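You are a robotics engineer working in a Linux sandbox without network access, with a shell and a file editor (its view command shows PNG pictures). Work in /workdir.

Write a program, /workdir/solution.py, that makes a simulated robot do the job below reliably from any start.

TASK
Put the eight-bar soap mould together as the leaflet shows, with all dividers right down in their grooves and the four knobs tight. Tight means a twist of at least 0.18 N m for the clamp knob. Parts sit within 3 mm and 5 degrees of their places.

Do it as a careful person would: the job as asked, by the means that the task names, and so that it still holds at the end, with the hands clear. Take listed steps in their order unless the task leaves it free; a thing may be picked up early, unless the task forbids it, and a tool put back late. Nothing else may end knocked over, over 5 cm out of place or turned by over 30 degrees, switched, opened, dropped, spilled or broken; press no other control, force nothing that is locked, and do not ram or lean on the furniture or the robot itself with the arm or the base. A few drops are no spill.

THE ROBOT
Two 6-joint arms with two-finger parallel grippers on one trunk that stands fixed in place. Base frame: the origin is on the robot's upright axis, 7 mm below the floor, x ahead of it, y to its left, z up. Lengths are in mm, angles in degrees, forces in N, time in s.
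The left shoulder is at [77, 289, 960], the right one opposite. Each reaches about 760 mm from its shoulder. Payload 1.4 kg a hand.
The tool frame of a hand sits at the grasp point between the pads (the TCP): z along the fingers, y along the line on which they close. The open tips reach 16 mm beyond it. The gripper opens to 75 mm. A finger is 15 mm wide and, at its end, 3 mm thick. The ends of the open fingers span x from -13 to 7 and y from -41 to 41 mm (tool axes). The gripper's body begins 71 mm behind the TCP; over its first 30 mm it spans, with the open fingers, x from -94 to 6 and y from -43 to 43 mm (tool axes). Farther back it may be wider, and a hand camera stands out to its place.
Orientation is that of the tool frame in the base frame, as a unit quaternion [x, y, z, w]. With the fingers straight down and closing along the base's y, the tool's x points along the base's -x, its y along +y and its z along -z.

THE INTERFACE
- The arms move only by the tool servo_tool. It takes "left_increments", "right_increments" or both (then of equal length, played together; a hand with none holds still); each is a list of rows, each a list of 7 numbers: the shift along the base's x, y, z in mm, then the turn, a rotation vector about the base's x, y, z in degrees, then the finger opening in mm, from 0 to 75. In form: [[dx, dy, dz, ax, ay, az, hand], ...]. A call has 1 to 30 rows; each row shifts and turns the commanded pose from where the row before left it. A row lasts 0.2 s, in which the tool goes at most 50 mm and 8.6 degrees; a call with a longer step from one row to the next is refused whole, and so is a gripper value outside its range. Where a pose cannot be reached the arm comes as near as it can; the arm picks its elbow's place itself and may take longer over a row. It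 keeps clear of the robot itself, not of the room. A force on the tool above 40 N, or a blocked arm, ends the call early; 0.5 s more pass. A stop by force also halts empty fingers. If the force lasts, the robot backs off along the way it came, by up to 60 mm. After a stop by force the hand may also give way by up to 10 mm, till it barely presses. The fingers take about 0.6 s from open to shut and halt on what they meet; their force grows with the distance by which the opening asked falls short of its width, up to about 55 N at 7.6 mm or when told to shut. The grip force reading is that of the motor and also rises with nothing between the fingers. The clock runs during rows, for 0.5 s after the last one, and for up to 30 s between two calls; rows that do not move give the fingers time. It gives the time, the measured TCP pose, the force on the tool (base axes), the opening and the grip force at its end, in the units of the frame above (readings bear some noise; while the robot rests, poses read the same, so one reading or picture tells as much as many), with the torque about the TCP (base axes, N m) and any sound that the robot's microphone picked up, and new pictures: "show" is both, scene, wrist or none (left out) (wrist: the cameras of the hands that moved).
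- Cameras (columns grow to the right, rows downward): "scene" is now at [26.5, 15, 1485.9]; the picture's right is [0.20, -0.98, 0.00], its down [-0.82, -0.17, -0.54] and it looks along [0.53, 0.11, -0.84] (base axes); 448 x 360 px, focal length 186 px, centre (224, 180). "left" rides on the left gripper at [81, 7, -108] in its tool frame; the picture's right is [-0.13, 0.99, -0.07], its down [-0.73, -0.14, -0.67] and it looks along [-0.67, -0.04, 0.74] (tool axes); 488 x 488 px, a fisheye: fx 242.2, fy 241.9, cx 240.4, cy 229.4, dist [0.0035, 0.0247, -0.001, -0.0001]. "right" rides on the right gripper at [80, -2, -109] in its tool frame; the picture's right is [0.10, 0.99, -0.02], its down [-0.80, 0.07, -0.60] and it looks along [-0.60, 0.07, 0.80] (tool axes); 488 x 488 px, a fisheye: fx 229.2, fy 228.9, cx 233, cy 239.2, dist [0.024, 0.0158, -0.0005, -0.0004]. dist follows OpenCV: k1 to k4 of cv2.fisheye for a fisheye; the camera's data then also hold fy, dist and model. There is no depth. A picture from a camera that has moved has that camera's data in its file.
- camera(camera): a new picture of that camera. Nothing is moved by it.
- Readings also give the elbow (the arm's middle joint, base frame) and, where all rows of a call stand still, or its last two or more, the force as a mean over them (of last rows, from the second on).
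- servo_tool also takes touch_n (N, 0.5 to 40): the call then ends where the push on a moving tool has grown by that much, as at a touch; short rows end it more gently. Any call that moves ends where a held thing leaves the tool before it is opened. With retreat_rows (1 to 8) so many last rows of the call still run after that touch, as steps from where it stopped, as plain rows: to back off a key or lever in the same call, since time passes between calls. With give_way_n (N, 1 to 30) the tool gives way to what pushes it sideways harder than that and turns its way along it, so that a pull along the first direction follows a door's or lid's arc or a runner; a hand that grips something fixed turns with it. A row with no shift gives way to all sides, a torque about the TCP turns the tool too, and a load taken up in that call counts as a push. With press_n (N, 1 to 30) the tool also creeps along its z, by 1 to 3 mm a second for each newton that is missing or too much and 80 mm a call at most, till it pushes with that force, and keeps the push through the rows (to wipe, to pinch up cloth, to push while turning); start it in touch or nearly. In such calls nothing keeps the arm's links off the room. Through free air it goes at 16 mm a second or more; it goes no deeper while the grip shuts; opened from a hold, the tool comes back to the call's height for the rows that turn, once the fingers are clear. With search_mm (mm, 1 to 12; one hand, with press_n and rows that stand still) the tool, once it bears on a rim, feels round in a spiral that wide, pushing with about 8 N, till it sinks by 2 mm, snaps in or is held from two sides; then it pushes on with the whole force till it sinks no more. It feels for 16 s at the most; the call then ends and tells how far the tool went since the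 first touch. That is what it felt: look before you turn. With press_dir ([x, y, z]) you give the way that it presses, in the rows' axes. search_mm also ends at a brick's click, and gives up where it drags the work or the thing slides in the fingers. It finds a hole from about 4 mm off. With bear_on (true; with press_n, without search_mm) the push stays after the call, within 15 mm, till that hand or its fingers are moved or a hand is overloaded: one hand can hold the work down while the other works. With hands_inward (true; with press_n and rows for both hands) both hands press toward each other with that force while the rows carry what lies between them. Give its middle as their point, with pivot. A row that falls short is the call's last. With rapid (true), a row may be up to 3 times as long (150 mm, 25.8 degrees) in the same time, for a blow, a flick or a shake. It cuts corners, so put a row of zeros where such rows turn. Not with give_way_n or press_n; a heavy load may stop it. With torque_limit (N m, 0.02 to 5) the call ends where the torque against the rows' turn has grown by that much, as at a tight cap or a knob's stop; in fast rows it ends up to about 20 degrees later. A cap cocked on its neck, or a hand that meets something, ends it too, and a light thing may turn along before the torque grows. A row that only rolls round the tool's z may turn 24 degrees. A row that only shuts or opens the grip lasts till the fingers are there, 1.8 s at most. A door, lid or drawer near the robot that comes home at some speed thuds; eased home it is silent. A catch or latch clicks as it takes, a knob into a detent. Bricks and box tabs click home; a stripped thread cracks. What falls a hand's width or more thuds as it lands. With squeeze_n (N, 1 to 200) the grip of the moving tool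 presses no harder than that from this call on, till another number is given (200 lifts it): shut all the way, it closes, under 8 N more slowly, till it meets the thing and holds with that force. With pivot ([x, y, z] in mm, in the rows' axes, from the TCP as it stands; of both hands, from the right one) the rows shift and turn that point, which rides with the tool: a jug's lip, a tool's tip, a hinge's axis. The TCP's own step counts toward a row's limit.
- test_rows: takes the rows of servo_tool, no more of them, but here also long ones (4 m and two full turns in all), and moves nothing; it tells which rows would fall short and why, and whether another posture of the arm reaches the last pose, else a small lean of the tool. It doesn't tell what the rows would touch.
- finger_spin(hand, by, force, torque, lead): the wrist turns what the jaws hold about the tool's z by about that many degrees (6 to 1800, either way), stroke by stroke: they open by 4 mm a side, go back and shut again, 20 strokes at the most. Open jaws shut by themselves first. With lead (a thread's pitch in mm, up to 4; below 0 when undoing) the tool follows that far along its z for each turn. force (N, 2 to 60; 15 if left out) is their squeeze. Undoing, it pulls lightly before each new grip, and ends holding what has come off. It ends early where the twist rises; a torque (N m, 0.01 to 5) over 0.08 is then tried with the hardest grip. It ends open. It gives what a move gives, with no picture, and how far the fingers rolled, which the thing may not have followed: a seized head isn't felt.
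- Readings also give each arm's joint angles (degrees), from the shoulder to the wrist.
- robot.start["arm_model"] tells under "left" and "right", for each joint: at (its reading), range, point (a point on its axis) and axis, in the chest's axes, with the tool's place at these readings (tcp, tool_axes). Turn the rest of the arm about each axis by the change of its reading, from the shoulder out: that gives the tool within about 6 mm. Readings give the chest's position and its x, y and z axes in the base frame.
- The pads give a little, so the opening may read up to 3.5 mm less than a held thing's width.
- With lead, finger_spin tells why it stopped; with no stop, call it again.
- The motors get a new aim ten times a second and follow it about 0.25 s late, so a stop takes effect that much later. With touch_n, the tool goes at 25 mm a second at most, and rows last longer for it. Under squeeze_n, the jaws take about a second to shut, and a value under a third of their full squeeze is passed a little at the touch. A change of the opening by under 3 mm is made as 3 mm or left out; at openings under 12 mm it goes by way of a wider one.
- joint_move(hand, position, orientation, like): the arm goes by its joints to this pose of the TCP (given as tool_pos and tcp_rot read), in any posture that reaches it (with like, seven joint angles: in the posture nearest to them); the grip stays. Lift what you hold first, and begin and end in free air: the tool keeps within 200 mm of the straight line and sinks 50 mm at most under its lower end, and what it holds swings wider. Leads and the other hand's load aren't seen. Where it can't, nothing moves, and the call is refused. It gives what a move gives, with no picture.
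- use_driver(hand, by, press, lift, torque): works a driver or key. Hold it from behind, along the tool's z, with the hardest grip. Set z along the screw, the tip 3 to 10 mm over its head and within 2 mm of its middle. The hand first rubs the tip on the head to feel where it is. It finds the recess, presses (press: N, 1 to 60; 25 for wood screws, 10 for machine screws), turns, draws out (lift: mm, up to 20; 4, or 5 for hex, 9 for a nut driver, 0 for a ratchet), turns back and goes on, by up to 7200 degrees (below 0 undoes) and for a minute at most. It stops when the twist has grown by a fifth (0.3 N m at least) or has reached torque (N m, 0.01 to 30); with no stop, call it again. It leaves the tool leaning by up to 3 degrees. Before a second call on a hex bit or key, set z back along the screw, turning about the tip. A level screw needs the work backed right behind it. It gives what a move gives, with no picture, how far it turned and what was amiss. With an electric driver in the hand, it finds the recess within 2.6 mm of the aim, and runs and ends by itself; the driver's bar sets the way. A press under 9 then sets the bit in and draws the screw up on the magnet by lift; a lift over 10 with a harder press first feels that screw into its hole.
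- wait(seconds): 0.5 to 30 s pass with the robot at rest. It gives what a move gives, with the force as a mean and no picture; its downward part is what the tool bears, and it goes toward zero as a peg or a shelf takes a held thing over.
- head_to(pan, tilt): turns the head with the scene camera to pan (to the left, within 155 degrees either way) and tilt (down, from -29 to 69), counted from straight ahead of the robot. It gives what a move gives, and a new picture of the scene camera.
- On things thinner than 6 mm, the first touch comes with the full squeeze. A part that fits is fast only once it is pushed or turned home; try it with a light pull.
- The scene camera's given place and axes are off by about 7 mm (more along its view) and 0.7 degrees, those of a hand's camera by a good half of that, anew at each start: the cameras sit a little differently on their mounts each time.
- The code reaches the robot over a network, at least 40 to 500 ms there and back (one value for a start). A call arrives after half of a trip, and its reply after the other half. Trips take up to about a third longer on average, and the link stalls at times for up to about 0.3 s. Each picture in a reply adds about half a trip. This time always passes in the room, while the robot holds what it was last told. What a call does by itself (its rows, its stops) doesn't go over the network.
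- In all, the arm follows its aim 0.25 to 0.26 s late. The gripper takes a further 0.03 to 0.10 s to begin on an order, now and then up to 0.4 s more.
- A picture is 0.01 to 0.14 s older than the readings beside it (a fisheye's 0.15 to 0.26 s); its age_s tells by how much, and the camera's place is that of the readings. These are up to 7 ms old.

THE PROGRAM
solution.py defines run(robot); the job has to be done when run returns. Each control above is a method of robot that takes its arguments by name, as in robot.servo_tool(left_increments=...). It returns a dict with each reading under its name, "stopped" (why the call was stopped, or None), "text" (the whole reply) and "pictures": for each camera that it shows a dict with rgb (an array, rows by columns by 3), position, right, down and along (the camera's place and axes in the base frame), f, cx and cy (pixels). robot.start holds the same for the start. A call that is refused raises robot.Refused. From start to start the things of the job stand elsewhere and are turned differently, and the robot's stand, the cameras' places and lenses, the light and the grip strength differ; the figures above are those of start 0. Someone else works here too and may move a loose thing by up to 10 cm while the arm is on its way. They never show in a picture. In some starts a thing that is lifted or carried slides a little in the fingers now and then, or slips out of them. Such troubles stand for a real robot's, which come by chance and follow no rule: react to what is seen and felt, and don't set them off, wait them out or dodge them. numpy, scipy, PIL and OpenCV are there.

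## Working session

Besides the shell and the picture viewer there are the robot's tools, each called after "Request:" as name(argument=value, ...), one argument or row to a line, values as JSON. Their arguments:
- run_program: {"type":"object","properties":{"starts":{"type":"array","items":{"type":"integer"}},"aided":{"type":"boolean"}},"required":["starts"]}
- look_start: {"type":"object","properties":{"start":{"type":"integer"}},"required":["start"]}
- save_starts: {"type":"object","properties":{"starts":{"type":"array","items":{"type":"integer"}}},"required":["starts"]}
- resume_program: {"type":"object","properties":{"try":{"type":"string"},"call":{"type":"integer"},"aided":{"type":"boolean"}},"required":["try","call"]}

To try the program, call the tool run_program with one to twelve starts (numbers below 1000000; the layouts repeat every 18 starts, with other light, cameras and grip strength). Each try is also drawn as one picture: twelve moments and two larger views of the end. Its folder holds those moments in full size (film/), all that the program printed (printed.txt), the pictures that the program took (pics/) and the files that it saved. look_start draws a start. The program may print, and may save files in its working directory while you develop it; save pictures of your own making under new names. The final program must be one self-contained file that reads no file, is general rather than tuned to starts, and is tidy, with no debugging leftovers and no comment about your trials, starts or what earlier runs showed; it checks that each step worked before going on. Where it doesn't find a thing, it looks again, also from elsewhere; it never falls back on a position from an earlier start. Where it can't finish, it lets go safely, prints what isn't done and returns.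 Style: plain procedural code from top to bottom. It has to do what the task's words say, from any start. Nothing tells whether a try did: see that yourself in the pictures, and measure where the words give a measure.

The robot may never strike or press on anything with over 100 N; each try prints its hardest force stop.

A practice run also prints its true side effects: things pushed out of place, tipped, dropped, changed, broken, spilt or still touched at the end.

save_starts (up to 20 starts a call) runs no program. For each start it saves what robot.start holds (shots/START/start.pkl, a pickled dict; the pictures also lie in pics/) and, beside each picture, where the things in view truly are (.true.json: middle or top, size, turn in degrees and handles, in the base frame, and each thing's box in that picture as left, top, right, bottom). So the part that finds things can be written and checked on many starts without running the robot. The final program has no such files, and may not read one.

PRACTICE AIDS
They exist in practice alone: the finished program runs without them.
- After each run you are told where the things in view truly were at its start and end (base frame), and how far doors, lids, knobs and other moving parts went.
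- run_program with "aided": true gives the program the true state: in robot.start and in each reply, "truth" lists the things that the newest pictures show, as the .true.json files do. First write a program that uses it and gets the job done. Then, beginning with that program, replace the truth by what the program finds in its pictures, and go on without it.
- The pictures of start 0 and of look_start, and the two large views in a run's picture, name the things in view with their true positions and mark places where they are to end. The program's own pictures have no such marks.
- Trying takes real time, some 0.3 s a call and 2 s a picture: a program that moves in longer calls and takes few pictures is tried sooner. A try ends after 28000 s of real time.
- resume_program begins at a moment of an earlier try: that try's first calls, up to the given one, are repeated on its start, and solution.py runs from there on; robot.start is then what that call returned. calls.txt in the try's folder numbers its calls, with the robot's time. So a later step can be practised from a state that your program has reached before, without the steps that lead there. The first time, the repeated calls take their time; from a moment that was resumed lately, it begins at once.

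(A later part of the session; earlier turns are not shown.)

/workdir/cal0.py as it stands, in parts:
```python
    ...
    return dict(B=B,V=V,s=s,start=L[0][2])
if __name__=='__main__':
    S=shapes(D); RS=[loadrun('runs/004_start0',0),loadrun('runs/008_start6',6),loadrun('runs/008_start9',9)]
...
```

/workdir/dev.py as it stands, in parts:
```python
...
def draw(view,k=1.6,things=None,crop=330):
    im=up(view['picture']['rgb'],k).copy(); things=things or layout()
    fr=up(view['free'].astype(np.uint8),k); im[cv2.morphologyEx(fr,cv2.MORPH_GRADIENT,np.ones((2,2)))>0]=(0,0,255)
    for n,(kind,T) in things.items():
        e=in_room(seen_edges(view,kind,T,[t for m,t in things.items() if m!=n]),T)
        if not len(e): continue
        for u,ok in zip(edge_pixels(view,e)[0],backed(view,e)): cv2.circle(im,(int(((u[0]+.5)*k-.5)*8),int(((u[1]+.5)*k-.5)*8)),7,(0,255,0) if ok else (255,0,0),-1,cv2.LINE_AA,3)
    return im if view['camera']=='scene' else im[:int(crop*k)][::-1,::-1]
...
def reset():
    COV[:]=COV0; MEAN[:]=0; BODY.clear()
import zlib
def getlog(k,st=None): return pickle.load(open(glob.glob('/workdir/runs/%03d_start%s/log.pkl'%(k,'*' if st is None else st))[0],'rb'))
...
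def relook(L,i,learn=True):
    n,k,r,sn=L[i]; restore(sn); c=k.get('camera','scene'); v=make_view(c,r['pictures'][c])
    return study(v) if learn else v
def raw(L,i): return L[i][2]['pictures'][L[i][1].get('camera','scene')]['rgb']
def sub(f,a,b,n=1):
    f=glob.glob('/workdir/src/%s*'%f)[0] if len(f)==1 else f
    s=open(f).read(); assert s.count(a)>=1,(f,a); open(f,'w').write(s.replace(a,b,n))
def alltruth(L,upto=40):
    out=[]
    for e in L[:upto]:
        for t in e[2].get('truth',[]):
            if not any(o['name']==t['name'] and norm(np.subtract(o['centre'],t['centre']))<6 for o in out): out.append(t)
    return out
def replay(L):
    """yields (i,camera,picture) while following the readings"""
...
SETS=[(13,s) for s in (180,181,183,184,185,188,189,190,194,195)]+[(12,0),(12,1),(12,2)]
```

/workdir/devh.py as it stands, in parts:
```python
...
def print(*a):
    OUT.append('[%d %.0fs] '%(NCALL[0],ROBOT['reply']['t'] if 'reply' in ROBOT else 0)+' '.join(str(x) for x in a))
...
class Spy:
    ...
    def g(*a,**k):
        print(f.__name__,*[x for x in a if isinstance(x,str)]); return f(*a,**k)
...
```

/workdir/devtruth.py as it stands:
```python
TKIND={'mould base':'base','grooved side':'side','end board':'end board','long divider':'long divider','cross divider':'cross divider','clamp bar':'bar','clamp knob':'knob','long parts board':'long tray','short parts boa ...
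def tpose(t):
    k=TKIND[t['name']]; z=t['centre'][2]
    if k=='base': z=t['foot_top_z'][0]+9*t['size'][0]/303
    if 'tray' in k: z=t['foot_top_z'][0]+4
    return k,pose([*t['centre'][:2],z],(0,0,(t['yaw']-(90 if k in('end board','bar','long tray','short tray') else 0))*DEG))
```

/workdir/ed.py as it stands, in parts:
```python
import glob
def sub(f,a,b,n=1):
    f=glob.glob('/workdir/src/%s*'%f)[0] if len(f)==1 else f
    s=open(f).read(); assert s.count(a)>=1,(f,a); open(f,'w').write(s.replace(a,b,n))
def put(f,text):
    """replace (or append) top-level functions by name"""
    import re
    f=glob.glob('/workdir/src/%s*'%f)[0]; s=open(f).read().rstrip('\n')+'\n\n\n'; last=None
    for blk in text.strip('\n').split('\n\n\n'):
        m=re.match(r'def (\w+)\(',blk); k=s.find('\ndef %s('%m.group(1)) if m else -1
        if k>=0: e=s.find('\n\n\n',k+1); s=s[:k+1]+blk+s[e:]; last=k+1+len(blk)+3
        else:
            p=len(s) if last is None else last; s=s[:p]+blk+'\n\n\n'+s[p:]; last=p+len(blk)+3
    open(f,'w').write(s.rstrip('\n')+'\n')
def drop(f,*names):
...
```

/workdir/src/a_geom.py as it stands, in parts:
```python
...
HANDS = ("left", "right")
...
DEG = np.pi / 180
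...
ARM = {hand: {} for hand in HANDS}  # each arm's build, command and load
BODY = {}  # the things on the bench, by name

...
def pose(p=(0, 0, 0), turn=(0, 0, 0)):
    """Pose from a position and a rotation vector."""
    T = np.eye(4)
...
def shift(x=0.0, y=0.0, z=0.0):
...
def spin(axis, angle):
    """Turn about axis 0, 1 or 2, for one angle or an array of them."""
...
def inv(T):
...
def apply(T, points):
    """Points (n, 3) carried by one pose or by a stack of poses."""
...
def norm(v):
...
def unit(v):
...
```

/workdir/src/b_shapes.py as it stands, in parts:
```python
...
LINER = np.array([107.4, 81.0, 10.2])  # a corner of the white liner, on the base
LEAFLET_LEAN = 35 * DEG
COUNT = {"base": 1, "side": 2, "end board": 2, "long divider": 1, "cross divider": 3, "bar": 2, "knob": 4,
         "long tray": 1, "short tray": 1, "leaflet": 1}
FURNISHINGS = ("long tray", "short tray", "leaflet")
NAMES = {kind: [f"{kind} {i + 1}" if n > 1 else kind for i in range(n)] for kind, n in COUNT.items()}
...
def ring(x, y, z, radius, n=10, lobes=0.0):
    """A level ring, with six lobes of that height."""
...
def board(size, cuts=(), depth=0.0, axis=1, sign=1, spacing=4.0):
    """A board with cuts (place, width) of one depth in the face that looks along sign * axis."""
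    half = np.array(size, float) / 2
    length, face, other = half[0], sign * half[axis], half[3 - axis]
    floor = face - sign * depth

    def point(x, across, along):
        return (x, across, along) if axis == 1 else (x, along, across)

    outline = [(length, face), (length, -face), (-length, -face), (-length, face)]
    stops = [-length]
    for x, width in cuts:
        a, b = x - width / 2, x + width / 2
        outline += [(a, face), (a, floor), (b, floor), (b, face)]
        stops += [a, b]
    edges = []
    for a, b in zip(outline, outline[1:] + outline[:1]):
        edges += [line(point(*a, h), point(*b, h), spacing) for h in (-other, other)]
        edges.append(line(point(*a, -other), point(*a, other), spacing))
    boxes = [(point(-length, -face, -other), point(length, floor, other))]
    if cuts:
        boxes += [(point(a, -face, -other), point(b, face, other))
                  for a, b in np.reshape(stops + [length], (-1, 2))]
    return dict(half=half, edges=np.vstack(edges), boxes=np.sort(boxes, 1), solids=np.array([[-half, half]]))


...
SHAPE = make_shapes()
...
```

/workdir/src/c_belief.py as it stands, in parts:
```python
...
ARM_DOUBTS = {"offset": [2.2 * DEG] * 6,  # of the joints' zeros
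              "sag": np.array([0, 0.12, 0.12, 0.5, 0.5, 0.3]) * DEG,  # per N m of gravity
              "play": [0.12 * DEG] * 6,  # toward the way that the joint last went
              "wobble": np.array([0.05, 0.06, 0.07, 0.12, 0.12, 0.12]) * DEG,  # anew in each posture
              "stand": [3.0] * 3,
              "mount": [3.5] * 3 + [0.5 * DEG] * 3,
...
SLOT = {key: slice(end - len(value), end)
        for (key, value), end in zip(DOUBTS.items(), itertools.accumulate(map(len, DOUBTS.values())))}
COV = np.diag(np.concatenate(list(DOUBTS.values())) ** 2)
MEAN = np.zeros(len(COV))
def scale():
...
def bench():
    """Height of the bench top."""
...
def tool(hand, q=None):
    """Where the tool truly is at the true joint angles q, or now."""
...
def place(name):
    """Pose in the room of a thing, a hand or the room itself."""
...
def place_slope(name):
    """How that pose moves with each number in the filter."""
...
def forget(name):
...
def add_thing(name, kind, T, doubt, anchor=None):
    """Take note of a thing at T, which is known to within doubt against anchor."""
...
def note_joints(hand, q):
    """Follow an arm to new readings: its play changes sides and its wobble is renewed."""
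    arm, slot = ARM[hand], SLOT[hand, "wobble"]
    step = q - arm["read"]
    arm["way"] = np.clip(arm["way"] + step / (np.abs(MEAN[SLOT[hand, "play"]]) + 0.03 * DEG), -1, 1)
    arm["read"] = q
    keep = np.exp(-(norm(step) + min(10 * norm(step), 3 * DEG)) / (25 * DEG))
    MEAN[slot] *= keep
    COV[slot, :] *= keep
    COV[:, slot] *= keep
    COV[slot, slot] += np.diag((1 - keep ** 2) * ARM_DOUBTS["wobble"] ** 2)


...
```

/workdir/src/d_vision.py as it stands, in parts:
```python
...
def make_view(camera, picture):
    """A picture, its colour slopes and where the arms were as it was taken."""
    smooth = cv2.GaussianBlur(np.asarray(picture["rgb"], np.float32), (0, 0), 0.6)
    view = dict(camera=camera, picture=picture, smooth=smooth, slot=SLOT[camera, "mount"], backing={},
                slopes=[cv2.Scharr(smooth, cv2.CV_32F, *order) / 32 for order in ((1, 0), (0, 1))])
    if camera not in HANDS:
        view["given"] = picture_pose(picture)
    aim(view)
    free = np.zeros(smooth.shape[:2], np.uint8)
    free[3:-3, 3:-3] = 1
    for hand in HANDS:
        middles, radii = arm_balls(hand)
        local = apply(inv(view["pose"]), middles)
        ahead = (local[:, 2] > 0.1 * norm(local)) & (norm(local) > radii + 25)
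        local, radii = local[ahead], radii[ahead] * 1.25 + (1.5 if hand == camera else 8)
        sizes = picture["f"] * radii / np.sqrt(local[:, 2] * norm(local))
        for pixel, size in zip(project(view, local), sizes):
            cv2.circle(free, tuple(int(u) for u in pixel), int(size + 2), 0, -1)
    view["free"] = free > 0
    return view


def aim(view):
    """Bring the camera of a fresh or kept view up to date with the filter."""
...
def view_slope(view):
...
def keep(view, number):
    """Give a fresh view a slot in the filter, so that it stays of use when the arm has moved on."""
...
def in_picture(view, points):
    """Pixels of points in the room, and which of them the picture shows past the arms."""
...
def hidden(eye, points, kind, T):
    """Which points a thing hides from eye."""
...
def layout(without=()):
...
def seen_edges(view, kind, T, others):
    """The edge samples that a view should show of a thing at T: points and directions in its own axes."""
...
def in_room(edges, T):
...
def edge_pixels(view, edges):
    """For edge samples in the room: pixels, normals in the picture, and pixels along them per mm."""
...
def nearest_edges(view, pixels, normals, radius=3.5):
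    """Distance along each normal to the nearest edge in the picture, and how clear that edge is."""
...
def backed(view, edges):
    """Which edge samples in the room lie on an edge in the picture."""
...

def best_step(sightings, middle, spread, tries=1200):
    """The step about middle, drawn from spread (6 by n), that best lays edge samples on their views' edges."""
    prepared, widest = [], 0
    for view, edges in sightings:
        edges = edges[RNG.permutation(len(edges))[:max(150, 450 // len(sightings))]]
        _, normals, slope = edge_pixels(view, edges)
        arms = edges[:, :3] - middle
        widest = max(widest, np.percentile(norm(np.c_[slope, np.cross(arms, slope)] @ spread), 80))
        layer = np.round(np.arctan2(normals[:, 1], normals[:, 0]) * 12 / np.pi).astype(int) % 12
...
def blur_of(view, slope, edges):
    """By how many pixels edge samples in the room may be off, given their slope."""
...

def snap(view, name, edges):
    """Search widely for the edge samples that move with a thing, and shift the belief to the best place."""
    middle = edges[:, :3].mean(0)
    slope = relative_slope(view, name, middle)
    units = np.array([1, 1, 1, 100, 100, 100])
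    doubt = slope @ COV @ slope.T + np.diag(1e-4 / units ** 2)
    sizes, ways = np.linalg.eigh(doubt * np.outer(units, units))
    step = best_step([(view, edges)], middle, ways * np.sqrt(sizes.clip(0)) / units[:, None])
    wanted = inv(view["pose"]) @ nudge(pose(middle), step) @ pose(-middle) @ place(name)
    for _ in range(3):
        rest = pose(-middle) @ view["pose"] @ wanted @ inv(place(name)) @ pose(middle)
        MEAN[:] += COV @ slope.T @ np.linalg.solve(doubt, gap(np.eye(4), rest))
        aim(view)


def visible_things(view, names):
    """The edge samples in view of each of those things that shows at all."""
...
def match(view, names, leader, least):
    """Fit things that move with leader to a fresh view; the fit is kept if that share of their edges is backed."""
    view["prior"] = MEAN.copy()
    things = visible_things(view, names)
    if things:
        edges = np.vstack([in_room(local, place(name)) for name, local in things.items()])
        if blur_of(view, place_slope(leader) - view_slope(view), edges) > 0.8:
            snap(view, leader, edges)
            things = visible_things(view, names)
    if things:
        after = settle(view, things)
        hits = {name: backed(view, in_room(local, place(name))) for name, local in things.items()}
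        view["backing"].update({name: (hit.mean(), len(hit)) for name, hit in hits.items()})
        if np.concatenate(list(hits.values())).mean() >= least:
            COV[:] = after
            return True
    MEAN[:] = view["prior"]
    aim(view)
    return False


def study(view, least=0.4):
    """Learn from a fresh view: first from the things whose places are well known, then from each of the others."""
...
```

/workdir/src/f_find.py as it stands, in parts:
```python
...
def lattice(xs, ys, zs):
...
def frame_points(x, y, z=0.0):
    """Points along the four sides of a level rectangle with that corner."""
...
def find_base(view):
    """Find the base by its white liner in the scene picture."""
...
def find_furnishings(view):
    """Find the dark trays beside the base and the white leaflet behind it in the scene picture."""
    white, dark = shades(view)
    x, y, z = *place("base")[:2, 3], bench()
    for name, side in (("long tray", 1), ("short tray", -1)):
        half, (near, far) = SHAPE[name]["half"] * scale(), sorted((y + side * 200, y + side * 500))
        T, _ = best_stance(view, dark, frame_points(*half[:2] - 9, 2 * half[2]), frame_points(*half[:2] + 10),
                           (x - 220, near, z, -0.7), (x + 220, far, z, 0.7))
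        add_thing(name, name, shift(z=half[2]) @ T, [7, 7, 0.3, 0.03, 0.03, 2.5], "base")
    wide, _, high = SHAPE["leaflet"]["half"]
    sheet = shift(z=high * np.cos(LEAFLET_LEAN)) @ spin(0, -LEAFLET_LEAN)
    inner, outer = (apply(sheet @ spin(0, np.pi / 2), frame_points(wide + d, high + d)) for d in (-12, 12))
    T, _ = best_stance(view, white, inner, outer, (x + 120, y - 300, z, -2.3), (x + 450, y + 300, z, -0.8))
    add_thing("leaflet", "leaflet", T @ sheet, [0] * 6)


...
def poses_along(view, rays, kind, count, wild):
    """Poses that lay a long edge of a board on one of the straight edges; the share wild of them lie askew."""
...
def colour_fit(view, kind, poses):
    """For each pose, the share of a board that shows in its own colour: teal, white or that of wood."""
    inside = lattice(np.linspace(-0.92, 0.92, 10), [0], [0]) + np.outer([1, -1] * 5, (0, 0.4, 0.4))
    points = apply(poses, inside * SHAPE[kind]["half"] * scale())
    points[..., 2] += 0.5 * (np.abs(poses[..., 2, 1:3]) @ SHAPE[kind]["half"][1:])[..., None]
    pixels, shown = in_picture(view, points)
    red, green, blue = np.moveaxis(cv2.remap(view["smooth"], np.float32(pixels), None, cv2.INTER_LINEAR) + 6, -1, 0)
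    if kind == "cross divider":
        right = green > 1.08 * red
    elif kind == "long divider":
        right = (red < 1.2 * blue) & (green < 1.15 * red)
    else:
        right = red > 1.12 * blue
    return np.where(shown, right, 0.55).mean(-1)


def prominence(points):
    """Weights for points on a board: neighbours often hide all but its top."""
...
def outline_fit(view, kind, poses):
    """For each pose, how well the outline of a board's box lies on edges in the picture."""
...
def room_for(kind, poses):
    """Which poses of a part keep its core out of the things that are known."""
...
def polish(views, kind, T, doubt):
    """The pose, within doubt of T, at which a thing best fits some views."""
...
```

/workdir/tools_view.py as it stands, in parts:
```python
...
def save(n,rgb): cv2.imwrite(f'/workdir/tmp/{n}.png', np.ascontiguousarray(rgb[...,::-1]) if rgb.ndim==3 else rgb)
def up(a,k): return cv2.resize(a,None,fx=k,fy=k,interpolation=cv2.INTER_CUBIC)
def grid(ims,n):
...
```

```bash
cd /workdir && python - <<'E'
from ed import *
sub('b','''    stops = [-length]
''','''    stops, marks = [-length], []
''')
sub('b','''        stops += [a, b]
''','''        stops += [a, b]
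        marks += [(*point(x, (face + floor) / 2, h), width) for h in (-other, other)]
        marks += [(*point(x, face, share * other), width) for share in (-0.6, 0, 0.6)]
''')
sub('b','''    return dict(half=half, edges=np.vstack(edges), boxes=np.sort(boxes, 1), solids=np.array([[-half, half]]))''',
'''    return dict(half=half, edges=np.vstack(edges), marks=np.reshape(marks, (-1, 4)), boxes=np.sort(boxes, 1),
                solids=np.array([[-half, half]]))''')
put('f','''
def colours(view, points):
    """The colours at points (n, m, 3) in the room, and which of the points are in the picture."""
    pixels, shown = in_picture(view, points)
    return cv2.remap(view["smooth"], np.float32(pixels), None, cv2.INTER_LINEAR) + 6, shown


def colour_fit(view, kind, poses):
    """For each pose, the share of a board that shows in its own colour: teal, white or that of wood."""
    inside = lattice(np.linspace(-0.92, 0.92, 10), [0], [0]) + np.outer([1, -1] * 5, (0, 0.4, 0.4))
    points = apply(poses, inside * SHAPE[kind]["half"] * scale())
    points[..., 2] += 0.5 * (np.abs(poses[..., 2, 1:3]) @ SHAPE[kind]["half"][1:])[..., None]
    found, shown = colours(view, points)
    red, green, blue = np.moveaxis(found, -1, 0)
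    if kind == "cross divider":
        right = green > 1.08 * red
    elif kind == "long divider":
        right = (red < 1.2 * blue) & (green < 1.15 * red)
    else:
        right = red > 1.12 * blue
    return np.where(shown, right, 0.55).mean(-1)


def unhidden(view, points, things):
    return ~np.any([hidden(view["pose"][:3, 3], points, *thing) for thing in things], 0)


def marks_fit(view, kind, T, others):
    """Above 0 if the view shows a part's grooves and slots, or a knob's brass hub, where that pose has them."""
    if kind == "knob":
        points = apply(T, ring(0, 0, -9, 5)[:, :3] * scale())
        (found,), (shown,) = colours(view, points[None])
        brass = (found[:, 0] > 1.3 * found[:, 2]) & (found[:, 0] > 45)
        return np.sum((brass - 0.6) * (shown & unhidden(view, points, [(kind, T), *others])))
    marks = SHAPE[kind]["marks"] * scale()
    if not len(marks):
        return 0.0
    points = apply(T, [marks[:, :3] + np.outer(marks[:, 3] / 2 + 4, (side, 0, 0)) for side in (-1, 0, 1)])
    (before, cut, after), shown = colours(view, points)
    seen = shown.all(0) & unhidden(view, points[0], [(kind, T), *others]) & unhidden(view, points[2], [(kind, T), *others])
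    contrast = np.minimum(norm(cut - before), norm(cut - after)) - norm(before - after)
    return np.sum((np.tanh(contrast.clip(0) / (0.12 * norm(before) + 8)) - 0.1) * seen)


def right_way_round(views, kind, T, others):
    """Of the poses that fill the same room as T, the one whose marks show best, and by how much."""
    flips = [np.eye(4), shift(z=7 * scale()) @ spin(0, np.pi)] if kind == "knob" else [np.eye(4), spin(0, np.pi)]
    merits = [sum(marks_fit(view, kind, T @ flip, others) for view in views) for flip in flips]
    return T @ flips[np.argmax(merits)], np.ptp(merits)


def board_guesses(views, rays, kind, wild, most):
    """The best distinct poses for a board along the first view's straight edges."""
    poses = poses_along(views[0], rays, kind, 30000, wild) if len(rays) else np.zeros((0, 4, 4))
    for view in views:
        poses = poses[colour_fit(view, kind, poses) > 0.5] if len(poses) else poses
    poses = poses[room_for(kind, poses)]
    merit = np.zeros(len(poses))
    for view in views:
        merit += outline_fit(view, kind, poses)
        better = np.argsort(-merit)[:100 + len(poses) // 3]
        poses, merit = poses[better], merit[better]
    guesses = []
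    while len(poses) and len(guesses) < most:
        T = poses[0]
        poses = poses[norm(apply(inv(T), poses[:, :3, 3]) / (25, 6, 14)) + norm(poses[:, 2, 1:3] - T[2, 1:3]) > 1]
        guesses += [polish(views, kind, T @ spin(0, roll), [8, 1, 2, 4, 1, 0.4])
                    for roll in ([0] if kind == "bar" else [0, np.pi])]
    return guesses


def knob_guesses(views, around, most):
    """Poses for knobs at the round spots that have no colour of their own."""
    spots, total, count = level_grid(around, 2.0, bench() + 20), 0, 0.3
    for view in views:
        found, shown = colours(view, spots)
        red, green, blue = np.moveaxis(found, -1, 0)
        total, count = total + shown * ((red < 1.12 * blue) & (green < 1.15 * red) & (blue < 200)), count + shown
    roundness = cv2.GaussianBlur(total / count, (0, 0), 3.5) - 1.5 * cv2.GaussianBlur(total / count, (0, 0), 11)
    peaks = (roundness == ndimage.maximum_filter(roundness, 15)) & (roundness > 0.1) & (count > 2)
    poses = np.array([pose(spot) for spot in spots[peaks][np.argsort(-roundness[peaks])]]).reshape(-1, 4, 4)
    tilts = [spin(2, k * np.pi / 3) @ spin(0, 42 * DEG) for k in range(6)]
    tilts += [spin(2, k * np.pi / 3) @ spin(0, np.pi / 2) for k in range(3)]
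    others, guesses = list(layout(FURNISHINGS).values()), []
    for T in poses[room_for("knob", shift(z=12) @ poses)][:most]:
        T = polish(views, "knob", T, [4, 4, 7, 4, 4, 20])
        guesses.append(T)
        if evidence(views, "knob", T, others) < 0.65:
            guesses += [polish(views, "knob", T @ shift(z=3.5) @ tilt @ shift(z=-3.5), [3, 3, 3, 12, 14, 15])
                        for tilt in tilts]
    return guesses


def evidence(views, kind, T, others):
    """How well the views back a thing's edges: those along it, the few across it and those in its worst fifth."""
    edges = [seen_edges(view, kind, T, others) for view in views]
    hits = np.concatenate([backed(view, in_room(local, T)) for view, local in zip(views, edges)])
    edges = np.vstack(edges)
    if kind == "knob" or not len(edges):
        return hits.sum() / (len(hits) + 5)
    across, weights = np.abs(edges[:, 3]) < 0.7, prominence(edges[:, 1:3] @ T[:3, 1:3].T)
    fifths = np.round(edges[:, 0] / SHAPE[kind]["half"][0] * 2.49)
    shares = [(hits[part] @ weights[part] + 1) / (weights[part].sum() + 3)
              for part in (across, ~across, *(fifths == k for k in range(-2, 3)))]
    return (shares[0] + shares[1] + min(shares[2:])) / 3


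def missing(kind):
    return [name for name in NAMES[kind] if name not in BODY]


def find_parts(views, around, kinds, wild):
    """Take note of the missing parts of these kinds that the kept views show, the surest ones first."""
    guesses = []
    for first, least in enumerate(np.linspace(0.66, 0.52, len(views))):
        turned = views[first:] + views[:first]
        for view in views:
            aim(view)
        rays = straight_edges(turned[0], around)
        for kind in filter(missing, kinds):
            if kind != "knob":
                guesses += [(kind, T) for T in board_guesses(turned, rays, kind, wild, len(missing(kind)) + 2)]
        guesses = accept(views, guesses, least)
        if "knob" in kinds and missing("knob") and first % 2:
            accept(views, [("knob", T) for T in knob_guesses(views, around, len(missing("knob")) + 1)], least - 0.1)


def accept(views, guesses, least):
    """Take note of the guesses that the views back at least so well; gives those that are still open."""
    tried = []
    while True:
        others = list(layout(FURNISHINGS).values())
        guesses = [(kind, T) for kind, T in guesses if missing(kind) and room_for(kind, T)]
        merits = [evidence(views, kind, T, others) for kind, T in guesses]
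        if max(merits, default=0) < least - 0.15:
            return tried + [guess for guess, merit in zip(guesses, merits) if merit > 0.4]
        kind, T = guesses.pop(int(np.argmax(merits)))
        name, mean, cov = missing(kind)[0], MEAN.copy(), COV.copy()
        if enrol(views, name, kind, right_way_round(views, kind, T, others)[0]) < least:
            tried.append((kind, T))
            forget(name)
            MEAN[:], COV[:] = mean, cov
            for view in views:
                aim(view)


def enrol(views, name, kind, T):
    """Take note of a part at T, fit it to the kept views and tell how well they back it."""
    add_thing(name, kind, T, [1.5, 1, 1.5, 2, 0.7, 0.4] if kind != "knob" else [1, 1, 1.5, 4, 4, 6], "base")
    for view in views:
        match(view, [name], name, 0.35)
    for view in views:
        aim(view)
    return evidence(views, kind, place(name), list(layout([name, *FURNISHINGS]).values()))
''')
drop('f','trial')
put('f','''
def level_grid(around, step, height):
    steps = np.arange(-270, 270, step)
    xs, ys = np.meshgrid(around[0] + steps, around[1] + steps)
    return np.stack([xs, ys, np.full_like(xs, height)], -1)


def straight_edges(view, around):
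    """Straight edges near a point on the bench, as the rays to their two ends."""
    spots = level_grid(around, 1.0, bench() + 30)
    flat, shown = colours(view, spots)
    found = [cv2.createLineSegmentDetector().detect(channel)[0] for channel in cv2.split(np.uint8(flat - 6))[::2]]
    ends = np.vstack([np.zeros((0, 2, 2))] + [lines.reshape(-1, 2, 2) for lines in found if lines is not None])
    columns, rows = ends.mean(1).astype(int).clip(0, len(spots) - 1).T
    ends = ends[(norm(ends[:, 0] - ends[:, 1]) > 30) & shown[rows, columns]]
    return unit(np.pad(ends, ((0, 0), (0, 0), (0, 1))) + spots[0, 0] - view["pose"][:3, 3])
''')
sub('d','''    view["prior"] = MEAN.copy()
''','''    view["prior"] = MEAN.copy()
    aim(view)
''')
E
cat > t_det.py <<'E'
import dev
from dev import *
def offset(TR):
    B=tpose(TR[0])[1]@shift(z=1)
    if B[:3,0]@place('base')[:3,0]<0: B=B@spin(2,np.pi)
    return place('base')@inv(B)
def report(n,TR,V):
    kind=BODY[n]['kind']; T=inv(offset(TR))@place(n); t=min([t for t in TR if TKIND[t['name']]==kind],key=lambda t:norm(T[:3,3]-t['centre'])); P=tpose(t)[1]
    oth=list(layout([n,*FURNISHINGS]).values()); d=norm(T[:3,3]-P[:3,3]); tilt=np.arccos(T[2,2])/DEG
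    bad=(kind in('side','end board') and T[:3,1]@P[:3,1]<.99) or (kind[-3:] in('der','nob') and abs(tilt-t.get('tilt',0))>10) or d>7
    return '%s%s %.0f %.2f m%.0f%s'%(n[:2],n[-1],d,evidence(V,kind,place(n),oth),right_way_round(V,kind,place(n),oth)[1],' BAD(t%.0f/%d)'%(tilt,t.get('tilt',0)) if bad else '')
if __name__=='__main__':
  ims=[]
  for k,st in [SETS[int(a)] for a in sys.argv[1:]]:
    L=getlog(k,st); TR=alltruth(L); views=[]
    for j,(i,c,p) in enumerate(replay(L)):
        v=make_view(c,p)
        if j==0: sv=v; find_base(v); continue
        if (j-1)%8!=5: study(v,.55)
        if j==3: match(sv,['base'],'base',.3); find_furnishings(sv)
        if (j-1)%8 in(3,4,6,7): views.append(keep(v,len(views)))
        if len(views)==4:
            tray,kinds=('short tray',['end board','cross divider','knob']) if c=='right' else ('long tray',['side','long divider','bar'])
            t0=time.time(); find_parts(views,place(tray)[:3,3],kinds,.15)
            print(st,'%.0fs'%(time.time()-t0),'|'.join(report(n,TR,views) if n in BODY else n.upper() for kind in kinds for n in NAMES[kind]),flush=True)
            ims+=[draw(v,1.4) for v in views]; views=[]
  save('a',grid(ims[:4],2)); save('b',grid(ims[4:8],2))
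E
python t_det.py 0 1 2 3 4 > tmp/o1 & python t_det.py 5 6 7 8 9; wait; cat tmp/o1
```

```text
188 6s en1 2 0.84 m5|en2 2 0.75 m5|cr1 2 0.79 m3|cr2 2 0.76 m2|cr3 2 0.72 m4|kn1 3 0.76 m24|KNOB 2|KNOB 3|KNOB 4
188 5s si1 3 0.80 m24|si2 1 0.83 m17|lor 3 0.79 m32|ba1 3 0.92 m0|ba2 3 0.90 m0
189 13s en1 7 0.62 m4|en2 7 0.53 m3|cr1 10 0.56 m1 BAD(t1/0)|CROSS DIVIDER 2|CROSS DIVIDER 3|kn1 12 0.65 m18 BAD(t18/0)|kn2 7 0.79 m24|kn3 10 0.71 m24 BAD(t5/0)|kn4 10 0.54 m24 BAD(t17/0)
189 14s si1 2 0.59 m20|si2 2 0.63 m38|lor 4 0.72 m4 BAD(t179/0)|ba1 6 0.81 m0|ba2 4 0.68 m0
190 3s en1 1 0.83 m5|en2 1 0.76 m4|cr1 2 0.69 m3|cr2 2 0.77 m1|cr3 3 0.74 m2|kn1 2 0.72 m10|kn2 1 0.80 m18|kn3 2 0.74 m24|kn4 2 0.62 m18
190 6s si1 2 0.81 m19|si2 3 0.68 m36|lor 3 0.65 m39|ba1 4 0.84 m0|ba2 4 0.83 m0
194 6s en1 2 0.83 m5|en2 2 0.77 m4|cr1 4 0.71 m2|cr2 3 0.77 m3|cr3 5 0.73 m2|kn1 2 0.73 m20|kn2 308 0.80 m30 BAD(t45/0)|kn3 271 0.73 m22 BAD(t46/0)|kn4 2 0.71 m14
194 6s si1 2 0.83 m19|si2 2 0.82 m31|lor 3 0.75 m34|ba1 3 0.94 m0|ba2 3 0.88 m0
195 5s en1 3 0.74 m5|en2 2 0.71 m5|cr1 3 0.82 m2|cr2 3 0.84 m1|cr3 4 0.71 m0|kn1 2 0.79 m13|kn2 3 0.79 m24|kn3 4 0.70 m24 BAD(t15/0)|kn4 3 0.66 m12
195 8s si1 7 0.72 m20 BAD(t170/0)|si2 3 0.75 m14|lor 5 0.75 m35|ba1 5 0.94 m0|ba2 5 0.62 m0
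180 5s en1 3 0.67 m4|en2 1 0.72 m5|cr1 3 0.85 m1|cr2 2 0.73 m1|cr3 2 0.78 m3|kn1 2 0.74 m18|kn2 2 0.72 m23|kn3 3 0.75 m24|kn4 4 0.76 m24
180 6s si1 2 0.87 m21|si2 2 0.82 m18|lor 3 0.75 m40|ba1 2 0.91 m0|ba2 3 0.87 m0
181 5s en1 3 0.74 m6|en2 1 0.67 m3|cr1 3 0.77 m3|cr2 2 0.69 m1|cr3 2 0.73 m3|kn1 3 0.73 m24|kn2 4 0.68 m24 BAD(t14/0)|kn3 3 0.76 m24|KNOB 4
181 6s si1 1 0.77 m47|si2 1 0.78 m15|lor 1 0.77 m32|ba1 2 0.95 m0|ba2 2 0.91 m0
183 4s en1 1 0.81 m5|en2 1 0.81 m5|cr1 1 0.84 m2|cr2 1 0.81 m4|cr3 1 0.80 m1|kn1 3 0.63 m24|kn2 1 0.70 m20|kn3 1 0.76 m20|kn4 2 0.67 m22
183 5s si1 2 0.86 m24|si2 2 0.81 m22|lor 3 0.69 m33|ba1 3 0.91 m0|ba2 4 0.91 m0
184 5s en1 3 0.68 m4|en2 2 0.69 m5|cr1 2 0.80 m3|cr2 2 0.79 m3|cr3 2 0.77 m2|kn1 313 0.89 m4 BAD(t45/0)|kn2 2 0.71 m24|kn3 4 0.67 m24 BAD(t19/0)|kn4 1 0.69 m24
184 4s si1 2 0.77 m18|si2 1 0.85 m25|lor 1 0.70 m33|ba1 1 0.93 m0|ba2 1 0.86 m0
185 5s en1 2 0.82 m5|en2 2 0.71 m4|cr1 2 0.83 m3|cr2 2 0.74 m4|cr3 2 0.78 m2|kn1 3 0.82 m24|kn2 4 0.75 m18|kn3 4 0.65 m18 BAD(t13/0)|kn4 4 0.53 m24
185 5s si1 1 0.88 m16|si2 2 0.86 m25|lor 2 0.83 m34|ba1 2 0.94 m0|ba2 3 0.92 m0
```

```bash
cd /workdir && python - <<'E'
from dev import *
ims=[]
L=getlog(13,189); TR=alltruth(L)
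for j,(i,c,p) in enumerate(replay(L)):
    v=make_view(c,p)
    if j==0: find_base(v); continue
    study(v,.55); print(j,v['backing'],'%.3f'%scale())
    if j in(1,2,4,5): ims.append(draw(v,1.3))
    if j==8: break
L=getlog(13,188); idx=[i for i,e in enumerate(L) if e[0]=='camera']
ims+=[up(raw(L,idx[j])[:330][::-1,::-1],1.3) for j in (4,8)]
save('a',grid(ims,2))
E
```

```text
1 {'base': (np.float64(0.6902834008097166), 494)} 0.999
2 {'base': (np.float64(0.7230142566191446), 491)} 0.991
3 {'base': (np.float64(0.8629213483146068), 445)} 0.967
4 {'base': (np.float64(0.4753623188405797), 345)} 0.967
5 {'base': (np.float64(0.5929824561403508), 285)} 0.973
6 {} 0.973
7 {'base': (np.float64(0.8230088495575221), 113)} 0.975
8 {'base': (np.float64(0.44545454545454544), 330)} 0.975
```

View /workdir/tmp/a.png

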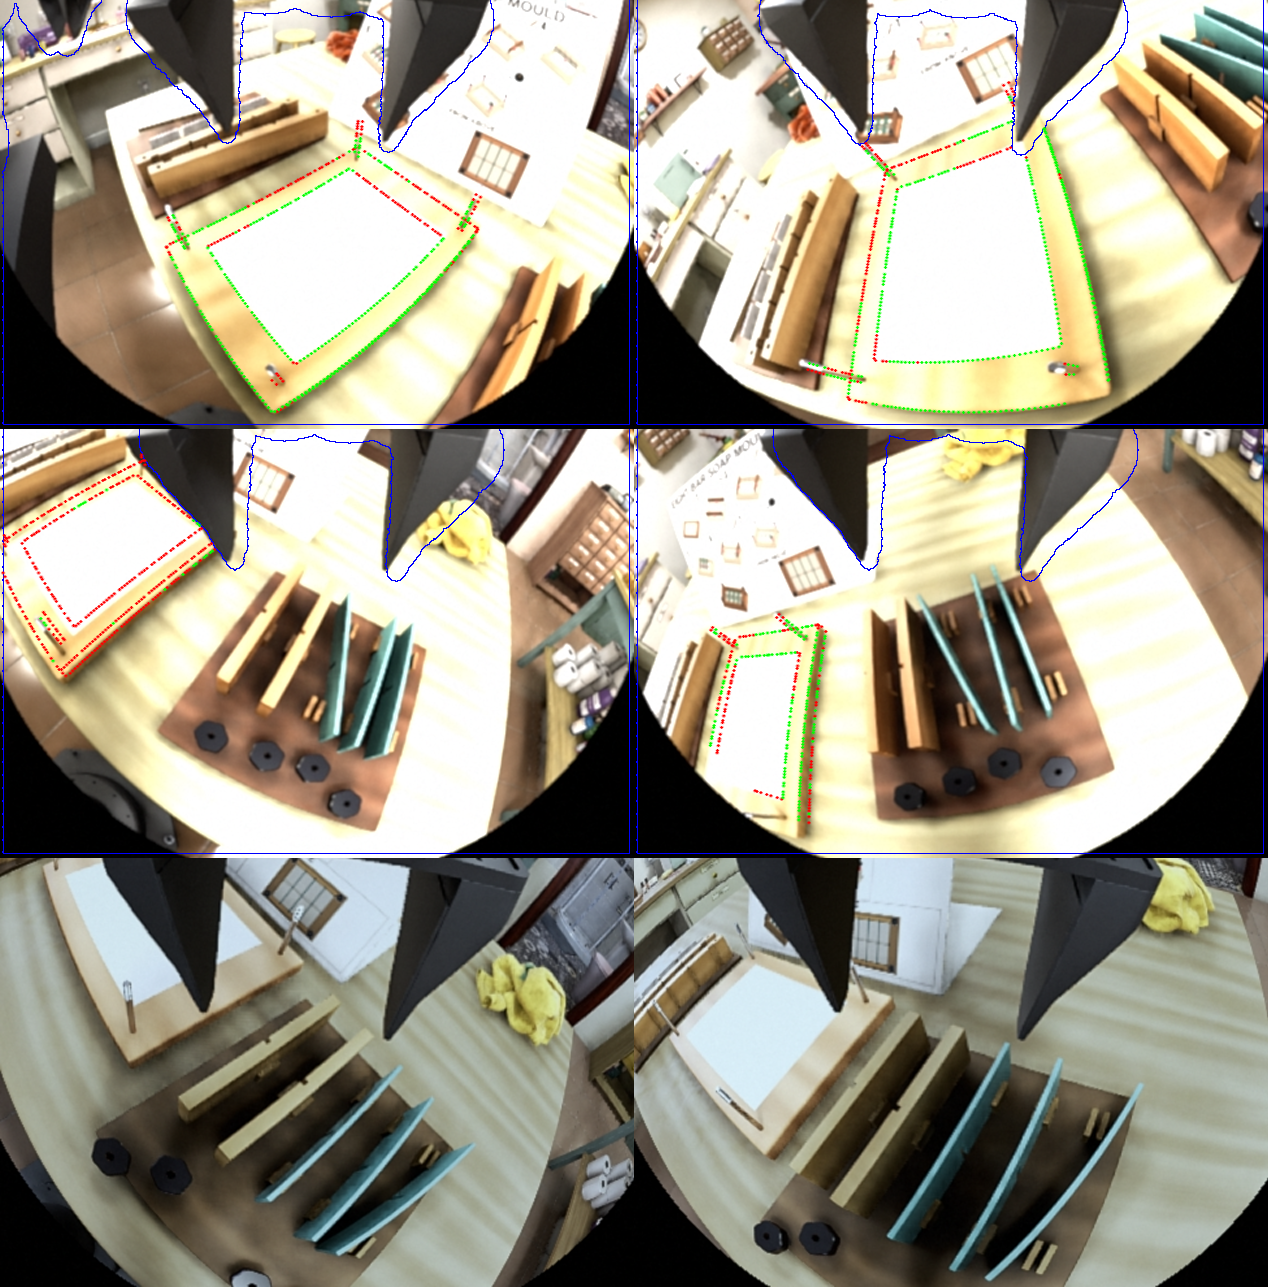

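```bash
cd /workdir && python - <<'E'
from ed import *
put('d','''
def settle(view, things, prior):
    """Shift the belief till the things' edge samples lie on the nearest edges; gives the new covariance."""
    rough = True
    for turn in range(7):
        terms, camera = [], view_slope(view)
        for name, local in things.items():
            T = place(name)
            edges = in_room(local, T)
            pixels, normals, pull = edge_pixels(view, edges)
            miss, clear = nearest_edges(view, pixels, normals)
            rows = np.c_[pull, np.cross(edges[:, :3], pull), np.sum(pull * (local[:, :3] @ T[:3, :3].T), 1),
                         normals, np.sum(normals * (pixels - view["centre"]), 1)]
            slope = np.vstack([place_slope(name) - camera, np.zeros((4, len(MEAN)))])
            slope[6, SLOT["scale"]] = 1
            slope[7:, SLOT[view["camera"], "lens"]] = np.eye(3)
            noise = np.hypot(0.8, 0.5 * norm(pull))
            terms.append((rows / noise[:, None], slope, miss / noise, clear))
        start = MEAN.copy()
        for width in (2.5, 1.5, 0.9) if rough else (0.6, 0.4):
            firmness, force = np.zeros_like(COV), np.zeros_like(MEAN)
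            for rows, slope, miss, clear in terms:
                weight = clear / (1 + ((miss - rows @ (slope @ (MEAN - start))) / width) ** 2) ** 1.5
                firmness += slope.T @ (rows.T * weight @ rows) @ slope
                force += slope.T @ (rows.T @ (weight * (miss + rows @ (slope @ (start - prior)))))
            after = np.linalg.solve(np.eye(len(MEAN)) + COV @ firmness, COV)
            MEAN[:] = prior + after @ force
        aim(view)
        if not rough:
            return (after + after.T) / 2
        rough = turn < 5 and max(np.abs(rows @ (slope @ (MEAN - start))).max() for rows, slope, _, _ in terms) > 0.7


def match(view, names, leader, least):
    """Fit things that move with leader to a view; the fit is kept if that share of their edges is backed."""
    prior, fits = MEAN.copy(), []
    for attempt in range(3):
        MEAN[:] = prior
        aim(view)
        things, blur = visible_things(view, names), 0.0
        if things:
            edges = np.vstack([in_room(local, place(name)) for name, local in things.items()])
            blur = blur_of(view, place_slope(leader) - view_slope(view), edges)
        if blur > 0.8:
            snap(view, leader, edges, 1200 if blur < 25 else 3600)
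            things = visible_things(view, names)
        if things:
            after = settle(view, things, prior)
            hits = {name: backed(view, in_room(local, place(name))) for name, local in things.items()}
            share = sum(hit.sum() for hit in hits.values()) / (sum(map(len, hits.values())) + 8)
            fits.append((share, MEAN.copy(), after, hits))
        if blur < 3 or (fits and fits[-1][0] > 0.75):
            break
    share, mean, after, hits = max(fits, key=lambda fit: fit[0], default=(0, prior, COV, {}))
    view["backing"].update({name: (hit.mean(), len(hit)) for name, hit in hits.items()})
    MEAN[:], COV[:] = (mean, after) if share >= least else (prior, COV)
    aim(view)
    return share >= least
''')
sub('d','def snap(view, name, edges):','def snap(view, name, edges, tries):')
sub('d','np.sqrt(sizes.clip(0)) / units[:, None])','np.sqrt(sizes.clip(0)) / units[:, None], tries)')
sub('d','spread, tries=1200)','spread, tries)')
E
python - <<'E'
from dev import *
for k,st in SETS:
    L=getlog(k,st); TR=alltruth(L); o=[]; C={h:[] for h in HANDS}
    for j,(i,c,p) in enumerate(replay(L)):
        v=make_view(c,p)
        if j==0: find_base(v); continue
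        if (j-1)%(8 if k==13 else 6)>2: continue
        study(v,.55); o.append('%.2f'%v['backing']['base'][0])
        f,s=colours(v,apply(place('base'),frame_points(60,40,10))[None]); w=np.median(f[s],0)-6
        f,s=colours(v,apply(tool(c),lattice((-5,-15),(-38,38),(-10,-20,-30,-40)))[None]); g=np.median(f[0],0)-6
        C[c].append(np.r_[w[1],w[0]/w[2],w[1]/w[0],g[1],g[0]/g[2],g[1]/g[0]])
        if len(o)==6: break
    print(st,' '.join(o),'%.3f'%(scale()-TR[0]['size'][0]/303),*[np.mean(C[h],0) for h in HANDS])
E
```

```text
180 0.94 0.78 0.94 0.92 0.80 0.98 -0.012 [242.45   0.98   1.03  43.76   1.27   0.96] [228.83   0.97   1.04  27.57   1.33   0.91]
181 0.87 0.84 0.89 0.89 0.84 0.84 -0.012 [235.79   1.01   1.02  48.75   1.26   0.93] [224.24   1.14   0.94  34.49   1.3    0.89]
183 0.85 0.88 0.95 0.93 0.92 0.95 -0.018 [221.94   0.99   0.96  43.77   1.25   0.85] [211.69   0.98   1.02  38.99   1.28   0.89]
184 0.92 0.84 0.93 0.86 0.92 0.91 -0.020 [234.49   0.97   0.97  42.56   1.08   0.92] [237.61   1.06   1.03  39.23   1.31   0.98]
185 0.85 0.76 0.91 0.95 0.87 0.98 0.004 [227.65   0.99   0.93  36.05   1.43   0.8 ] [230.9    1.06   0.97  38.01   1.36   0.84]
188 0.88 0.93 0.91 0.93 0.83 0.97 -0.019 [234.36   1.     0.98  40.66   1.44   0.83] [223.25   0.87   1.09  33.24   0.98   1.01]
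189 0.63 0.68 0.85 0.86 0.79 0.88 -0.012 [221.84   1.11   1.    38.91   1.66   0.89] [254.8    1.     1.    55.91   1.22   0.91]
190 0.81 0.78 0.91 0.85 0.87 0.86 -0.010 [248.94   0.99   0.99  37.3    1.21   0.88] [241.8    1.04   1.    34.98   1.2    0.95]
194 0.94 0.88 0.94 0.93 0.89 0.91 -0.003 [254.07   0.99   1.01  47.87   1.62   0.82] [253.71   1.     1.    43.25   1.31   0.84]
195 0.94 0.84 0.83 0.93 0.95 0.95 0.011 [235.62   0.95   1.04  38.12   1.29   0.92] [210.06   1.15   0.89  37.48   1.52   0.77]
0 0.92 0.75 0.92 0.93 0.76 0.95 -0.008 [227.18   0.76   1.18  39.32   0.84   1.07] [251.     0.99   1.    35.7    1.32   0.9 ]
1 0.86 0.85 0.93 0.88 0.88 0.86 -0.001 [244.09   1.06   0.99  44.83   1.52   0.86] [234.27   1.03   0.97  39.68   1.32   0.84]
2 0.91 0.82 0.90 0.88 0.90 0.94 -0.019 [237.76   1.01   0.98  50.41   1.22   0.87] [217.82   0.98   0.99  28.01   1.35   0.84]
```

```bash
cd /workdir && python - <<'E'
from ed import *
sub('d','''    view["free"] = free > 0
''','''    view["free"] = free > 0
    view["glare"] = cv2.dilate(np.float32(smooth[..., 1] > 251), np.ones((7, 7)))
''')
put('d','''
def glare(view, pixels):
    """Near 1 where overexposure spreads across edges."""
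    return cv2.remap(view["glare"], np.float32(pixels)[None], None, cv2.INTER_LINEAR)[0]


def backed(view, edges):
    """Which edge samples in the room lie on an edge in the picture."""
    if not len(edges):
        return np.zeros(0, bool)
    pixels, normals, slope = edge_pixels(view, edges)
    miss, clear = nearest_edges(view, pixels, normals)
    return (clear > 0) & (np.abs(miss) < 0.6 + 0.25 * norm(slope) + 0.8 * glare(view, pixels))
''')
sub('d','noise = np.hypot(0.8, 0.5 * norm(pull))','noise = np.hypot(0.8 + 1.6 * glare(view, pixels), 0.5 * norm(pull))')
sub('c','''    arm["read"] = q
''','''    arm["read"] = q
    for key in ("offset", "sag", "stand", "mount"):
        COV[SLOT[hand, key], SLOT[hand, key]] += np.diag(2e-5 * norm(step) * np.square(ARM_DOUBTS[key]))
    COV[SLOT["scale"], SLOT["scale"]] += 1e-7 * norm(step)
''')
sub('c','its play changes sides and its wobble is renewed.','its play changes sides, its wobble is renewed and old lessons fade a little.')
sub('a','BODY = {}','WHITE = {}  # how each camera renders white\nBODY = {}')
put('f','''
def colours(view, points):
    """The colours at points (n, m, 3) in the room, and which of the points are in the picture."""
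    pixels, shown = in_picture(view, points)
    found = cv2.remap(view["smooth"], np.float32(pixels), None, cv2.INTER_LINEAR)
    return found / WHITE.get(view["camera"], 1) + 6, shown


def learn_white(views):
    """Take a camera's colour cast from the bare liner, in the view that shows it least bright."""
    samples = [colours(view, apply(place("base"), frame_points(70, 50, LINER[2]))[None]) for view in views]
    white = min((np.median(found[shown], 0) for found, shown in samples if shown.any()), key=np.sum)
    WHITE[views[0]["camera"]] = white / white.min()
''')
sub('f','''total, count = total + shown * ((red < 1.12 * blue) & (green < 1.15 * red) & (blue < 200)), count + shown''',
'''plain = shown & (red < 1.1 * blue + 4) & (green < 1.15 * red)
        total, count = total + plain * np.clip((260 - blue) / 180, 0, 1), count + shown''')
sub('f','''    for T in poses[room_for("knob", shift(z=12) @ poses)][:most]:
        T = polish(views, "knob", T, [4, 4, 7, 4, 4, 20])''','''    clear = room_for("knob", shift(z=12) @ poses) & (apply(inv(place("leaflet")), poses[:, :3, 3])[:, 1] < -5)
    for T in poses[clear][:most]:
        T = polish(views, "knob", T, [4, 4, 7, 1.5, 1.5, 20])''')
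sub('f','[1, 1, 1.5, 4, 4, 6]','[1, 1, 1.5, 1.5, 1.5, 6]')
sub('t_det.py','''        if j==3:''','''        if (j-1)%8==0: BV=[]
        if (j-1)%8<3: BV.append(v)
        if (j-1)%8==2: learn_white(BV)
        if j==3:''')
sub('dev.py','BODY.clear()\n','BODY.clear(); WHITE.clear()\n')
sub('t_det.py',"'%s%s %.0f %.2f m%.0f%s'%(n[:2],n[-1],d,evidence(V,kind,place(n),oth),right_way_round(V,kind,place(n),oth)[1],","'%s %.0f %.0f%s'%(n[0],d,100*evidence(V,kind,place(n),oth),")
sub('t_det.py',"'%.0fs'%(time.time()-t0)","'%.0fs %.3f+-%.3f'%(time.time()-t0,scale()-TR[0]['size'][0]/303,COV[SLOT['scale'],SLOT['scale']][0,0]**.5)")
E
python t_det.py 0 1 2 3 4 > tmp/o1 & python t_det.py 5 6 7 8 9; wait; cat tmp/o1
```

```text
188 6s -0.000+-0.001 e 2 82|e 2 78|c 4 63|c 2 71|c 2 82|k 4 79 BAD(t15/0)|k 2 75|k 2 71|KNOB 4
188 5s 0.001+-0.001 s 1 83|s 3 81|l 2 83|b 2 92|b 2 91
189 5s -0.007+-0.002 e 3 70|e 4 70|c 4 60|c 5 68|c 6 64|k 2 75|k 6 72 BAD(t16/0)|k 4 71|k 4 55 BAD(t10/0)
189 4s -0.005+-0.001 s 2 77|s 1 78|l 2 87|b 2 96|b 2 87
190 4s -0.006+-0.002 e 1 84|e 2 77|c 2 73|c 3 78|c 2 80|k 3 77|k 1 79|k 4 71 BAD(t11/0)|k 2 74
190 7s -0.004+-0.001 s 1 82|s 3 68|l 2 66|b 3 85|b 3 85
194 4s 0.005+-0.001 e 3 82|e 2 79|c 4 85|c 5 78|c 4 80|k 3 73|k 4 68|KNOB 3|KNOB 4
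194 5s 0.005+-0.001 s 3 83|s 3 82|l 3 83|b 4 94|b 3 88
195 5s 0.008+-0.002 e 3 75|e 2 71|c 3 83|c 3 82|c 4 72|k 2 79|k 2 77|k 3 68 BAD(t12/0)|k 298 58 BAD(t36/0)
195 7s 0.008+-0.001 s 5 79|s 2 76|l 4 79|b 4 94|b 6 74
180 4s -0.002+-0.001 e 2 82|e 1 72|c 3 80|c 2 76|c 2 81|k 2 75|k 3 75|k 2 72|k 2 76
180 6s -0.001+-0.001 s 2 87|s 4 67|l 2 78|b 3 91|b 3 89
181 8s 0.001+-0.001 e 2 73|e 8 67 BAD(t22/0)|c 3 77|c 2 68|c 2 72|k 4 70 BAD(t13/0)|k 3 74|k 3 78|KNOB 4
181 5s 0.002+-0.001 s 1 77|s 1 79|l 1 77|b 2 94|b 2 90
183 5s 0.000+-0.001 e 1 82|e 1 79|c 1 86|c 1 80|c 1 80|k 3 76|k 1 74|k 2 65|k 2 69
183 5s 0.001+-0.001 s 2 85|s 2 81|l 2 77|b 3 90|b 3 94
184 5s -0.001+-0.001 e 3 70|e 2 70|c 2 83|c 2 78|c 2 75|k 2 73|k 2 68|k 4 69 BAD(t14/0)|k 7 67 BAD(t23/0)
184 6s 0.001+-0.001 s 2 76|s 1 87|l 1 71|b 1 94|b 1 87
185 5s 0.006+-0.001 e 2 82|e 2 70|c 2 83|c 2 73|c 2 72|k 2 81|k 4 67|k 3 76|k 3 59
185 4s 0.004+-0.001 s 1 87|s 2 87|l 2 82|b 2 94|b 3 92
```

```bash
cd /workdir && cat > t_knob.py <<'E'
from dev import *
D=[]
for k,st in SETS:
    L=getlog(k,st); TR=alltruth(L)
    idx=[i for i,e in enumerate(L) if e[0]=='camera' and e[1]['camera']=='right']
    for i in idx[4:8] if k==13 else idx[6:]:
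        v=relook(L,i,False); free=[n for n in NAMES['knob'] if n in BODY and BODY[n]['parent'] is None and abs(place(n)[2,3]-bench()-17*scale())<2.5 and norm(place(n)[:3,3]-v['pose'][:3,3])<270 and in_picture(v,place(n)[None,:3,3])[1][0]]
        if not free: continue
        P={n:inv(place('base'))@place(n) for n in free}
        for n in NAMES['knob']: forget(n)
        study(v,.5)
        for n in free:
            T=place('base')@pose((*P[n][:2,3],7*scale())); T=polish([v],'knob',T,[2,2,0,0,0,20])
            e=seen_edges(v,'knob',T,list(layout(FURNISHINGS).values()))
            if len(e)<25: continue
            r=in_room(e,T); px,nm,pull=edge_pixels(v,r); miss,cl=nearest_edges(v,px,nm,2.5)
            rad=unit(e[:,:3]*[1,1,0])@T[:3,:3].T; near=np.sum(rad*(v['pose'][:3,3]-r[:,:3]),1)>0
            for a,b,m,c,p,q in zip(e,near,miss,cl,pull,rad): D.append((st,norm(a[:2])>5,a[2]>0,b,m*np.sign(p@q)/norm(p),c>0,np.cos(6*np.arctan2(a[1],a[0])),norm(p)))
D=np.array(D); print(len(D))
for nm,s in (('hole',D[:,1]==0),('top far',(D[:,1]==1)&(D[:,2]==1)&(D[:,3]==0)),('top near',(D[:,1]==1)&(D[:,2]==1)&(D[:,3]==1)),('bottom',D[:,2]==0)):
  for cl in(0,1):
    d=D[s&((D[:,7]>1.3)==cl)]; g=d[d[:,5]>0]; print(nm,cl,len(d),'found %.2f'%d[:,5].mean(),'outward',np.percentile(g[:,4],[20,50,80]),'lobe %.2f flat %.2f'%(np.median(g[g[:,6]>.5,4]),np.median(g[g[:,6]<-.5,4])))
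E
python t_knob.py
```

```text
3835
hole 0 375 found 0.97 outward [-0.47 -0.21  0.1 ] lobe -0.21 flat -0.13
hole 1 33 found 0.73 outward [-0.23 -0.12  0.22] lobe -0.12 flat -0.05
top far 0 1121 found 0.93 outward [-0.49  0.2   0.68] lobe 0.03 flat 0.41
top far 1 87 found 0.85 outward [-0.08  0.36  0.94] lobe 0.11 flat 0.81
top near 0 821 found 0.85 outward [-0.63 -0.07  0.53] lobe -0.34 flat 0.14
top near 1 106 found 0.80 outward [-0.56  0.07  0.6 ] lobe 0.05 flat 0.13
bottom 0 1210 found 0.83 outward [-0.47  0.34  0.98] lobe 0.26 flat 0.49
bottom 1 82 found 0.67 outward [-0.11  0.43  0.83] lobe 0.30 flat 0.56
```

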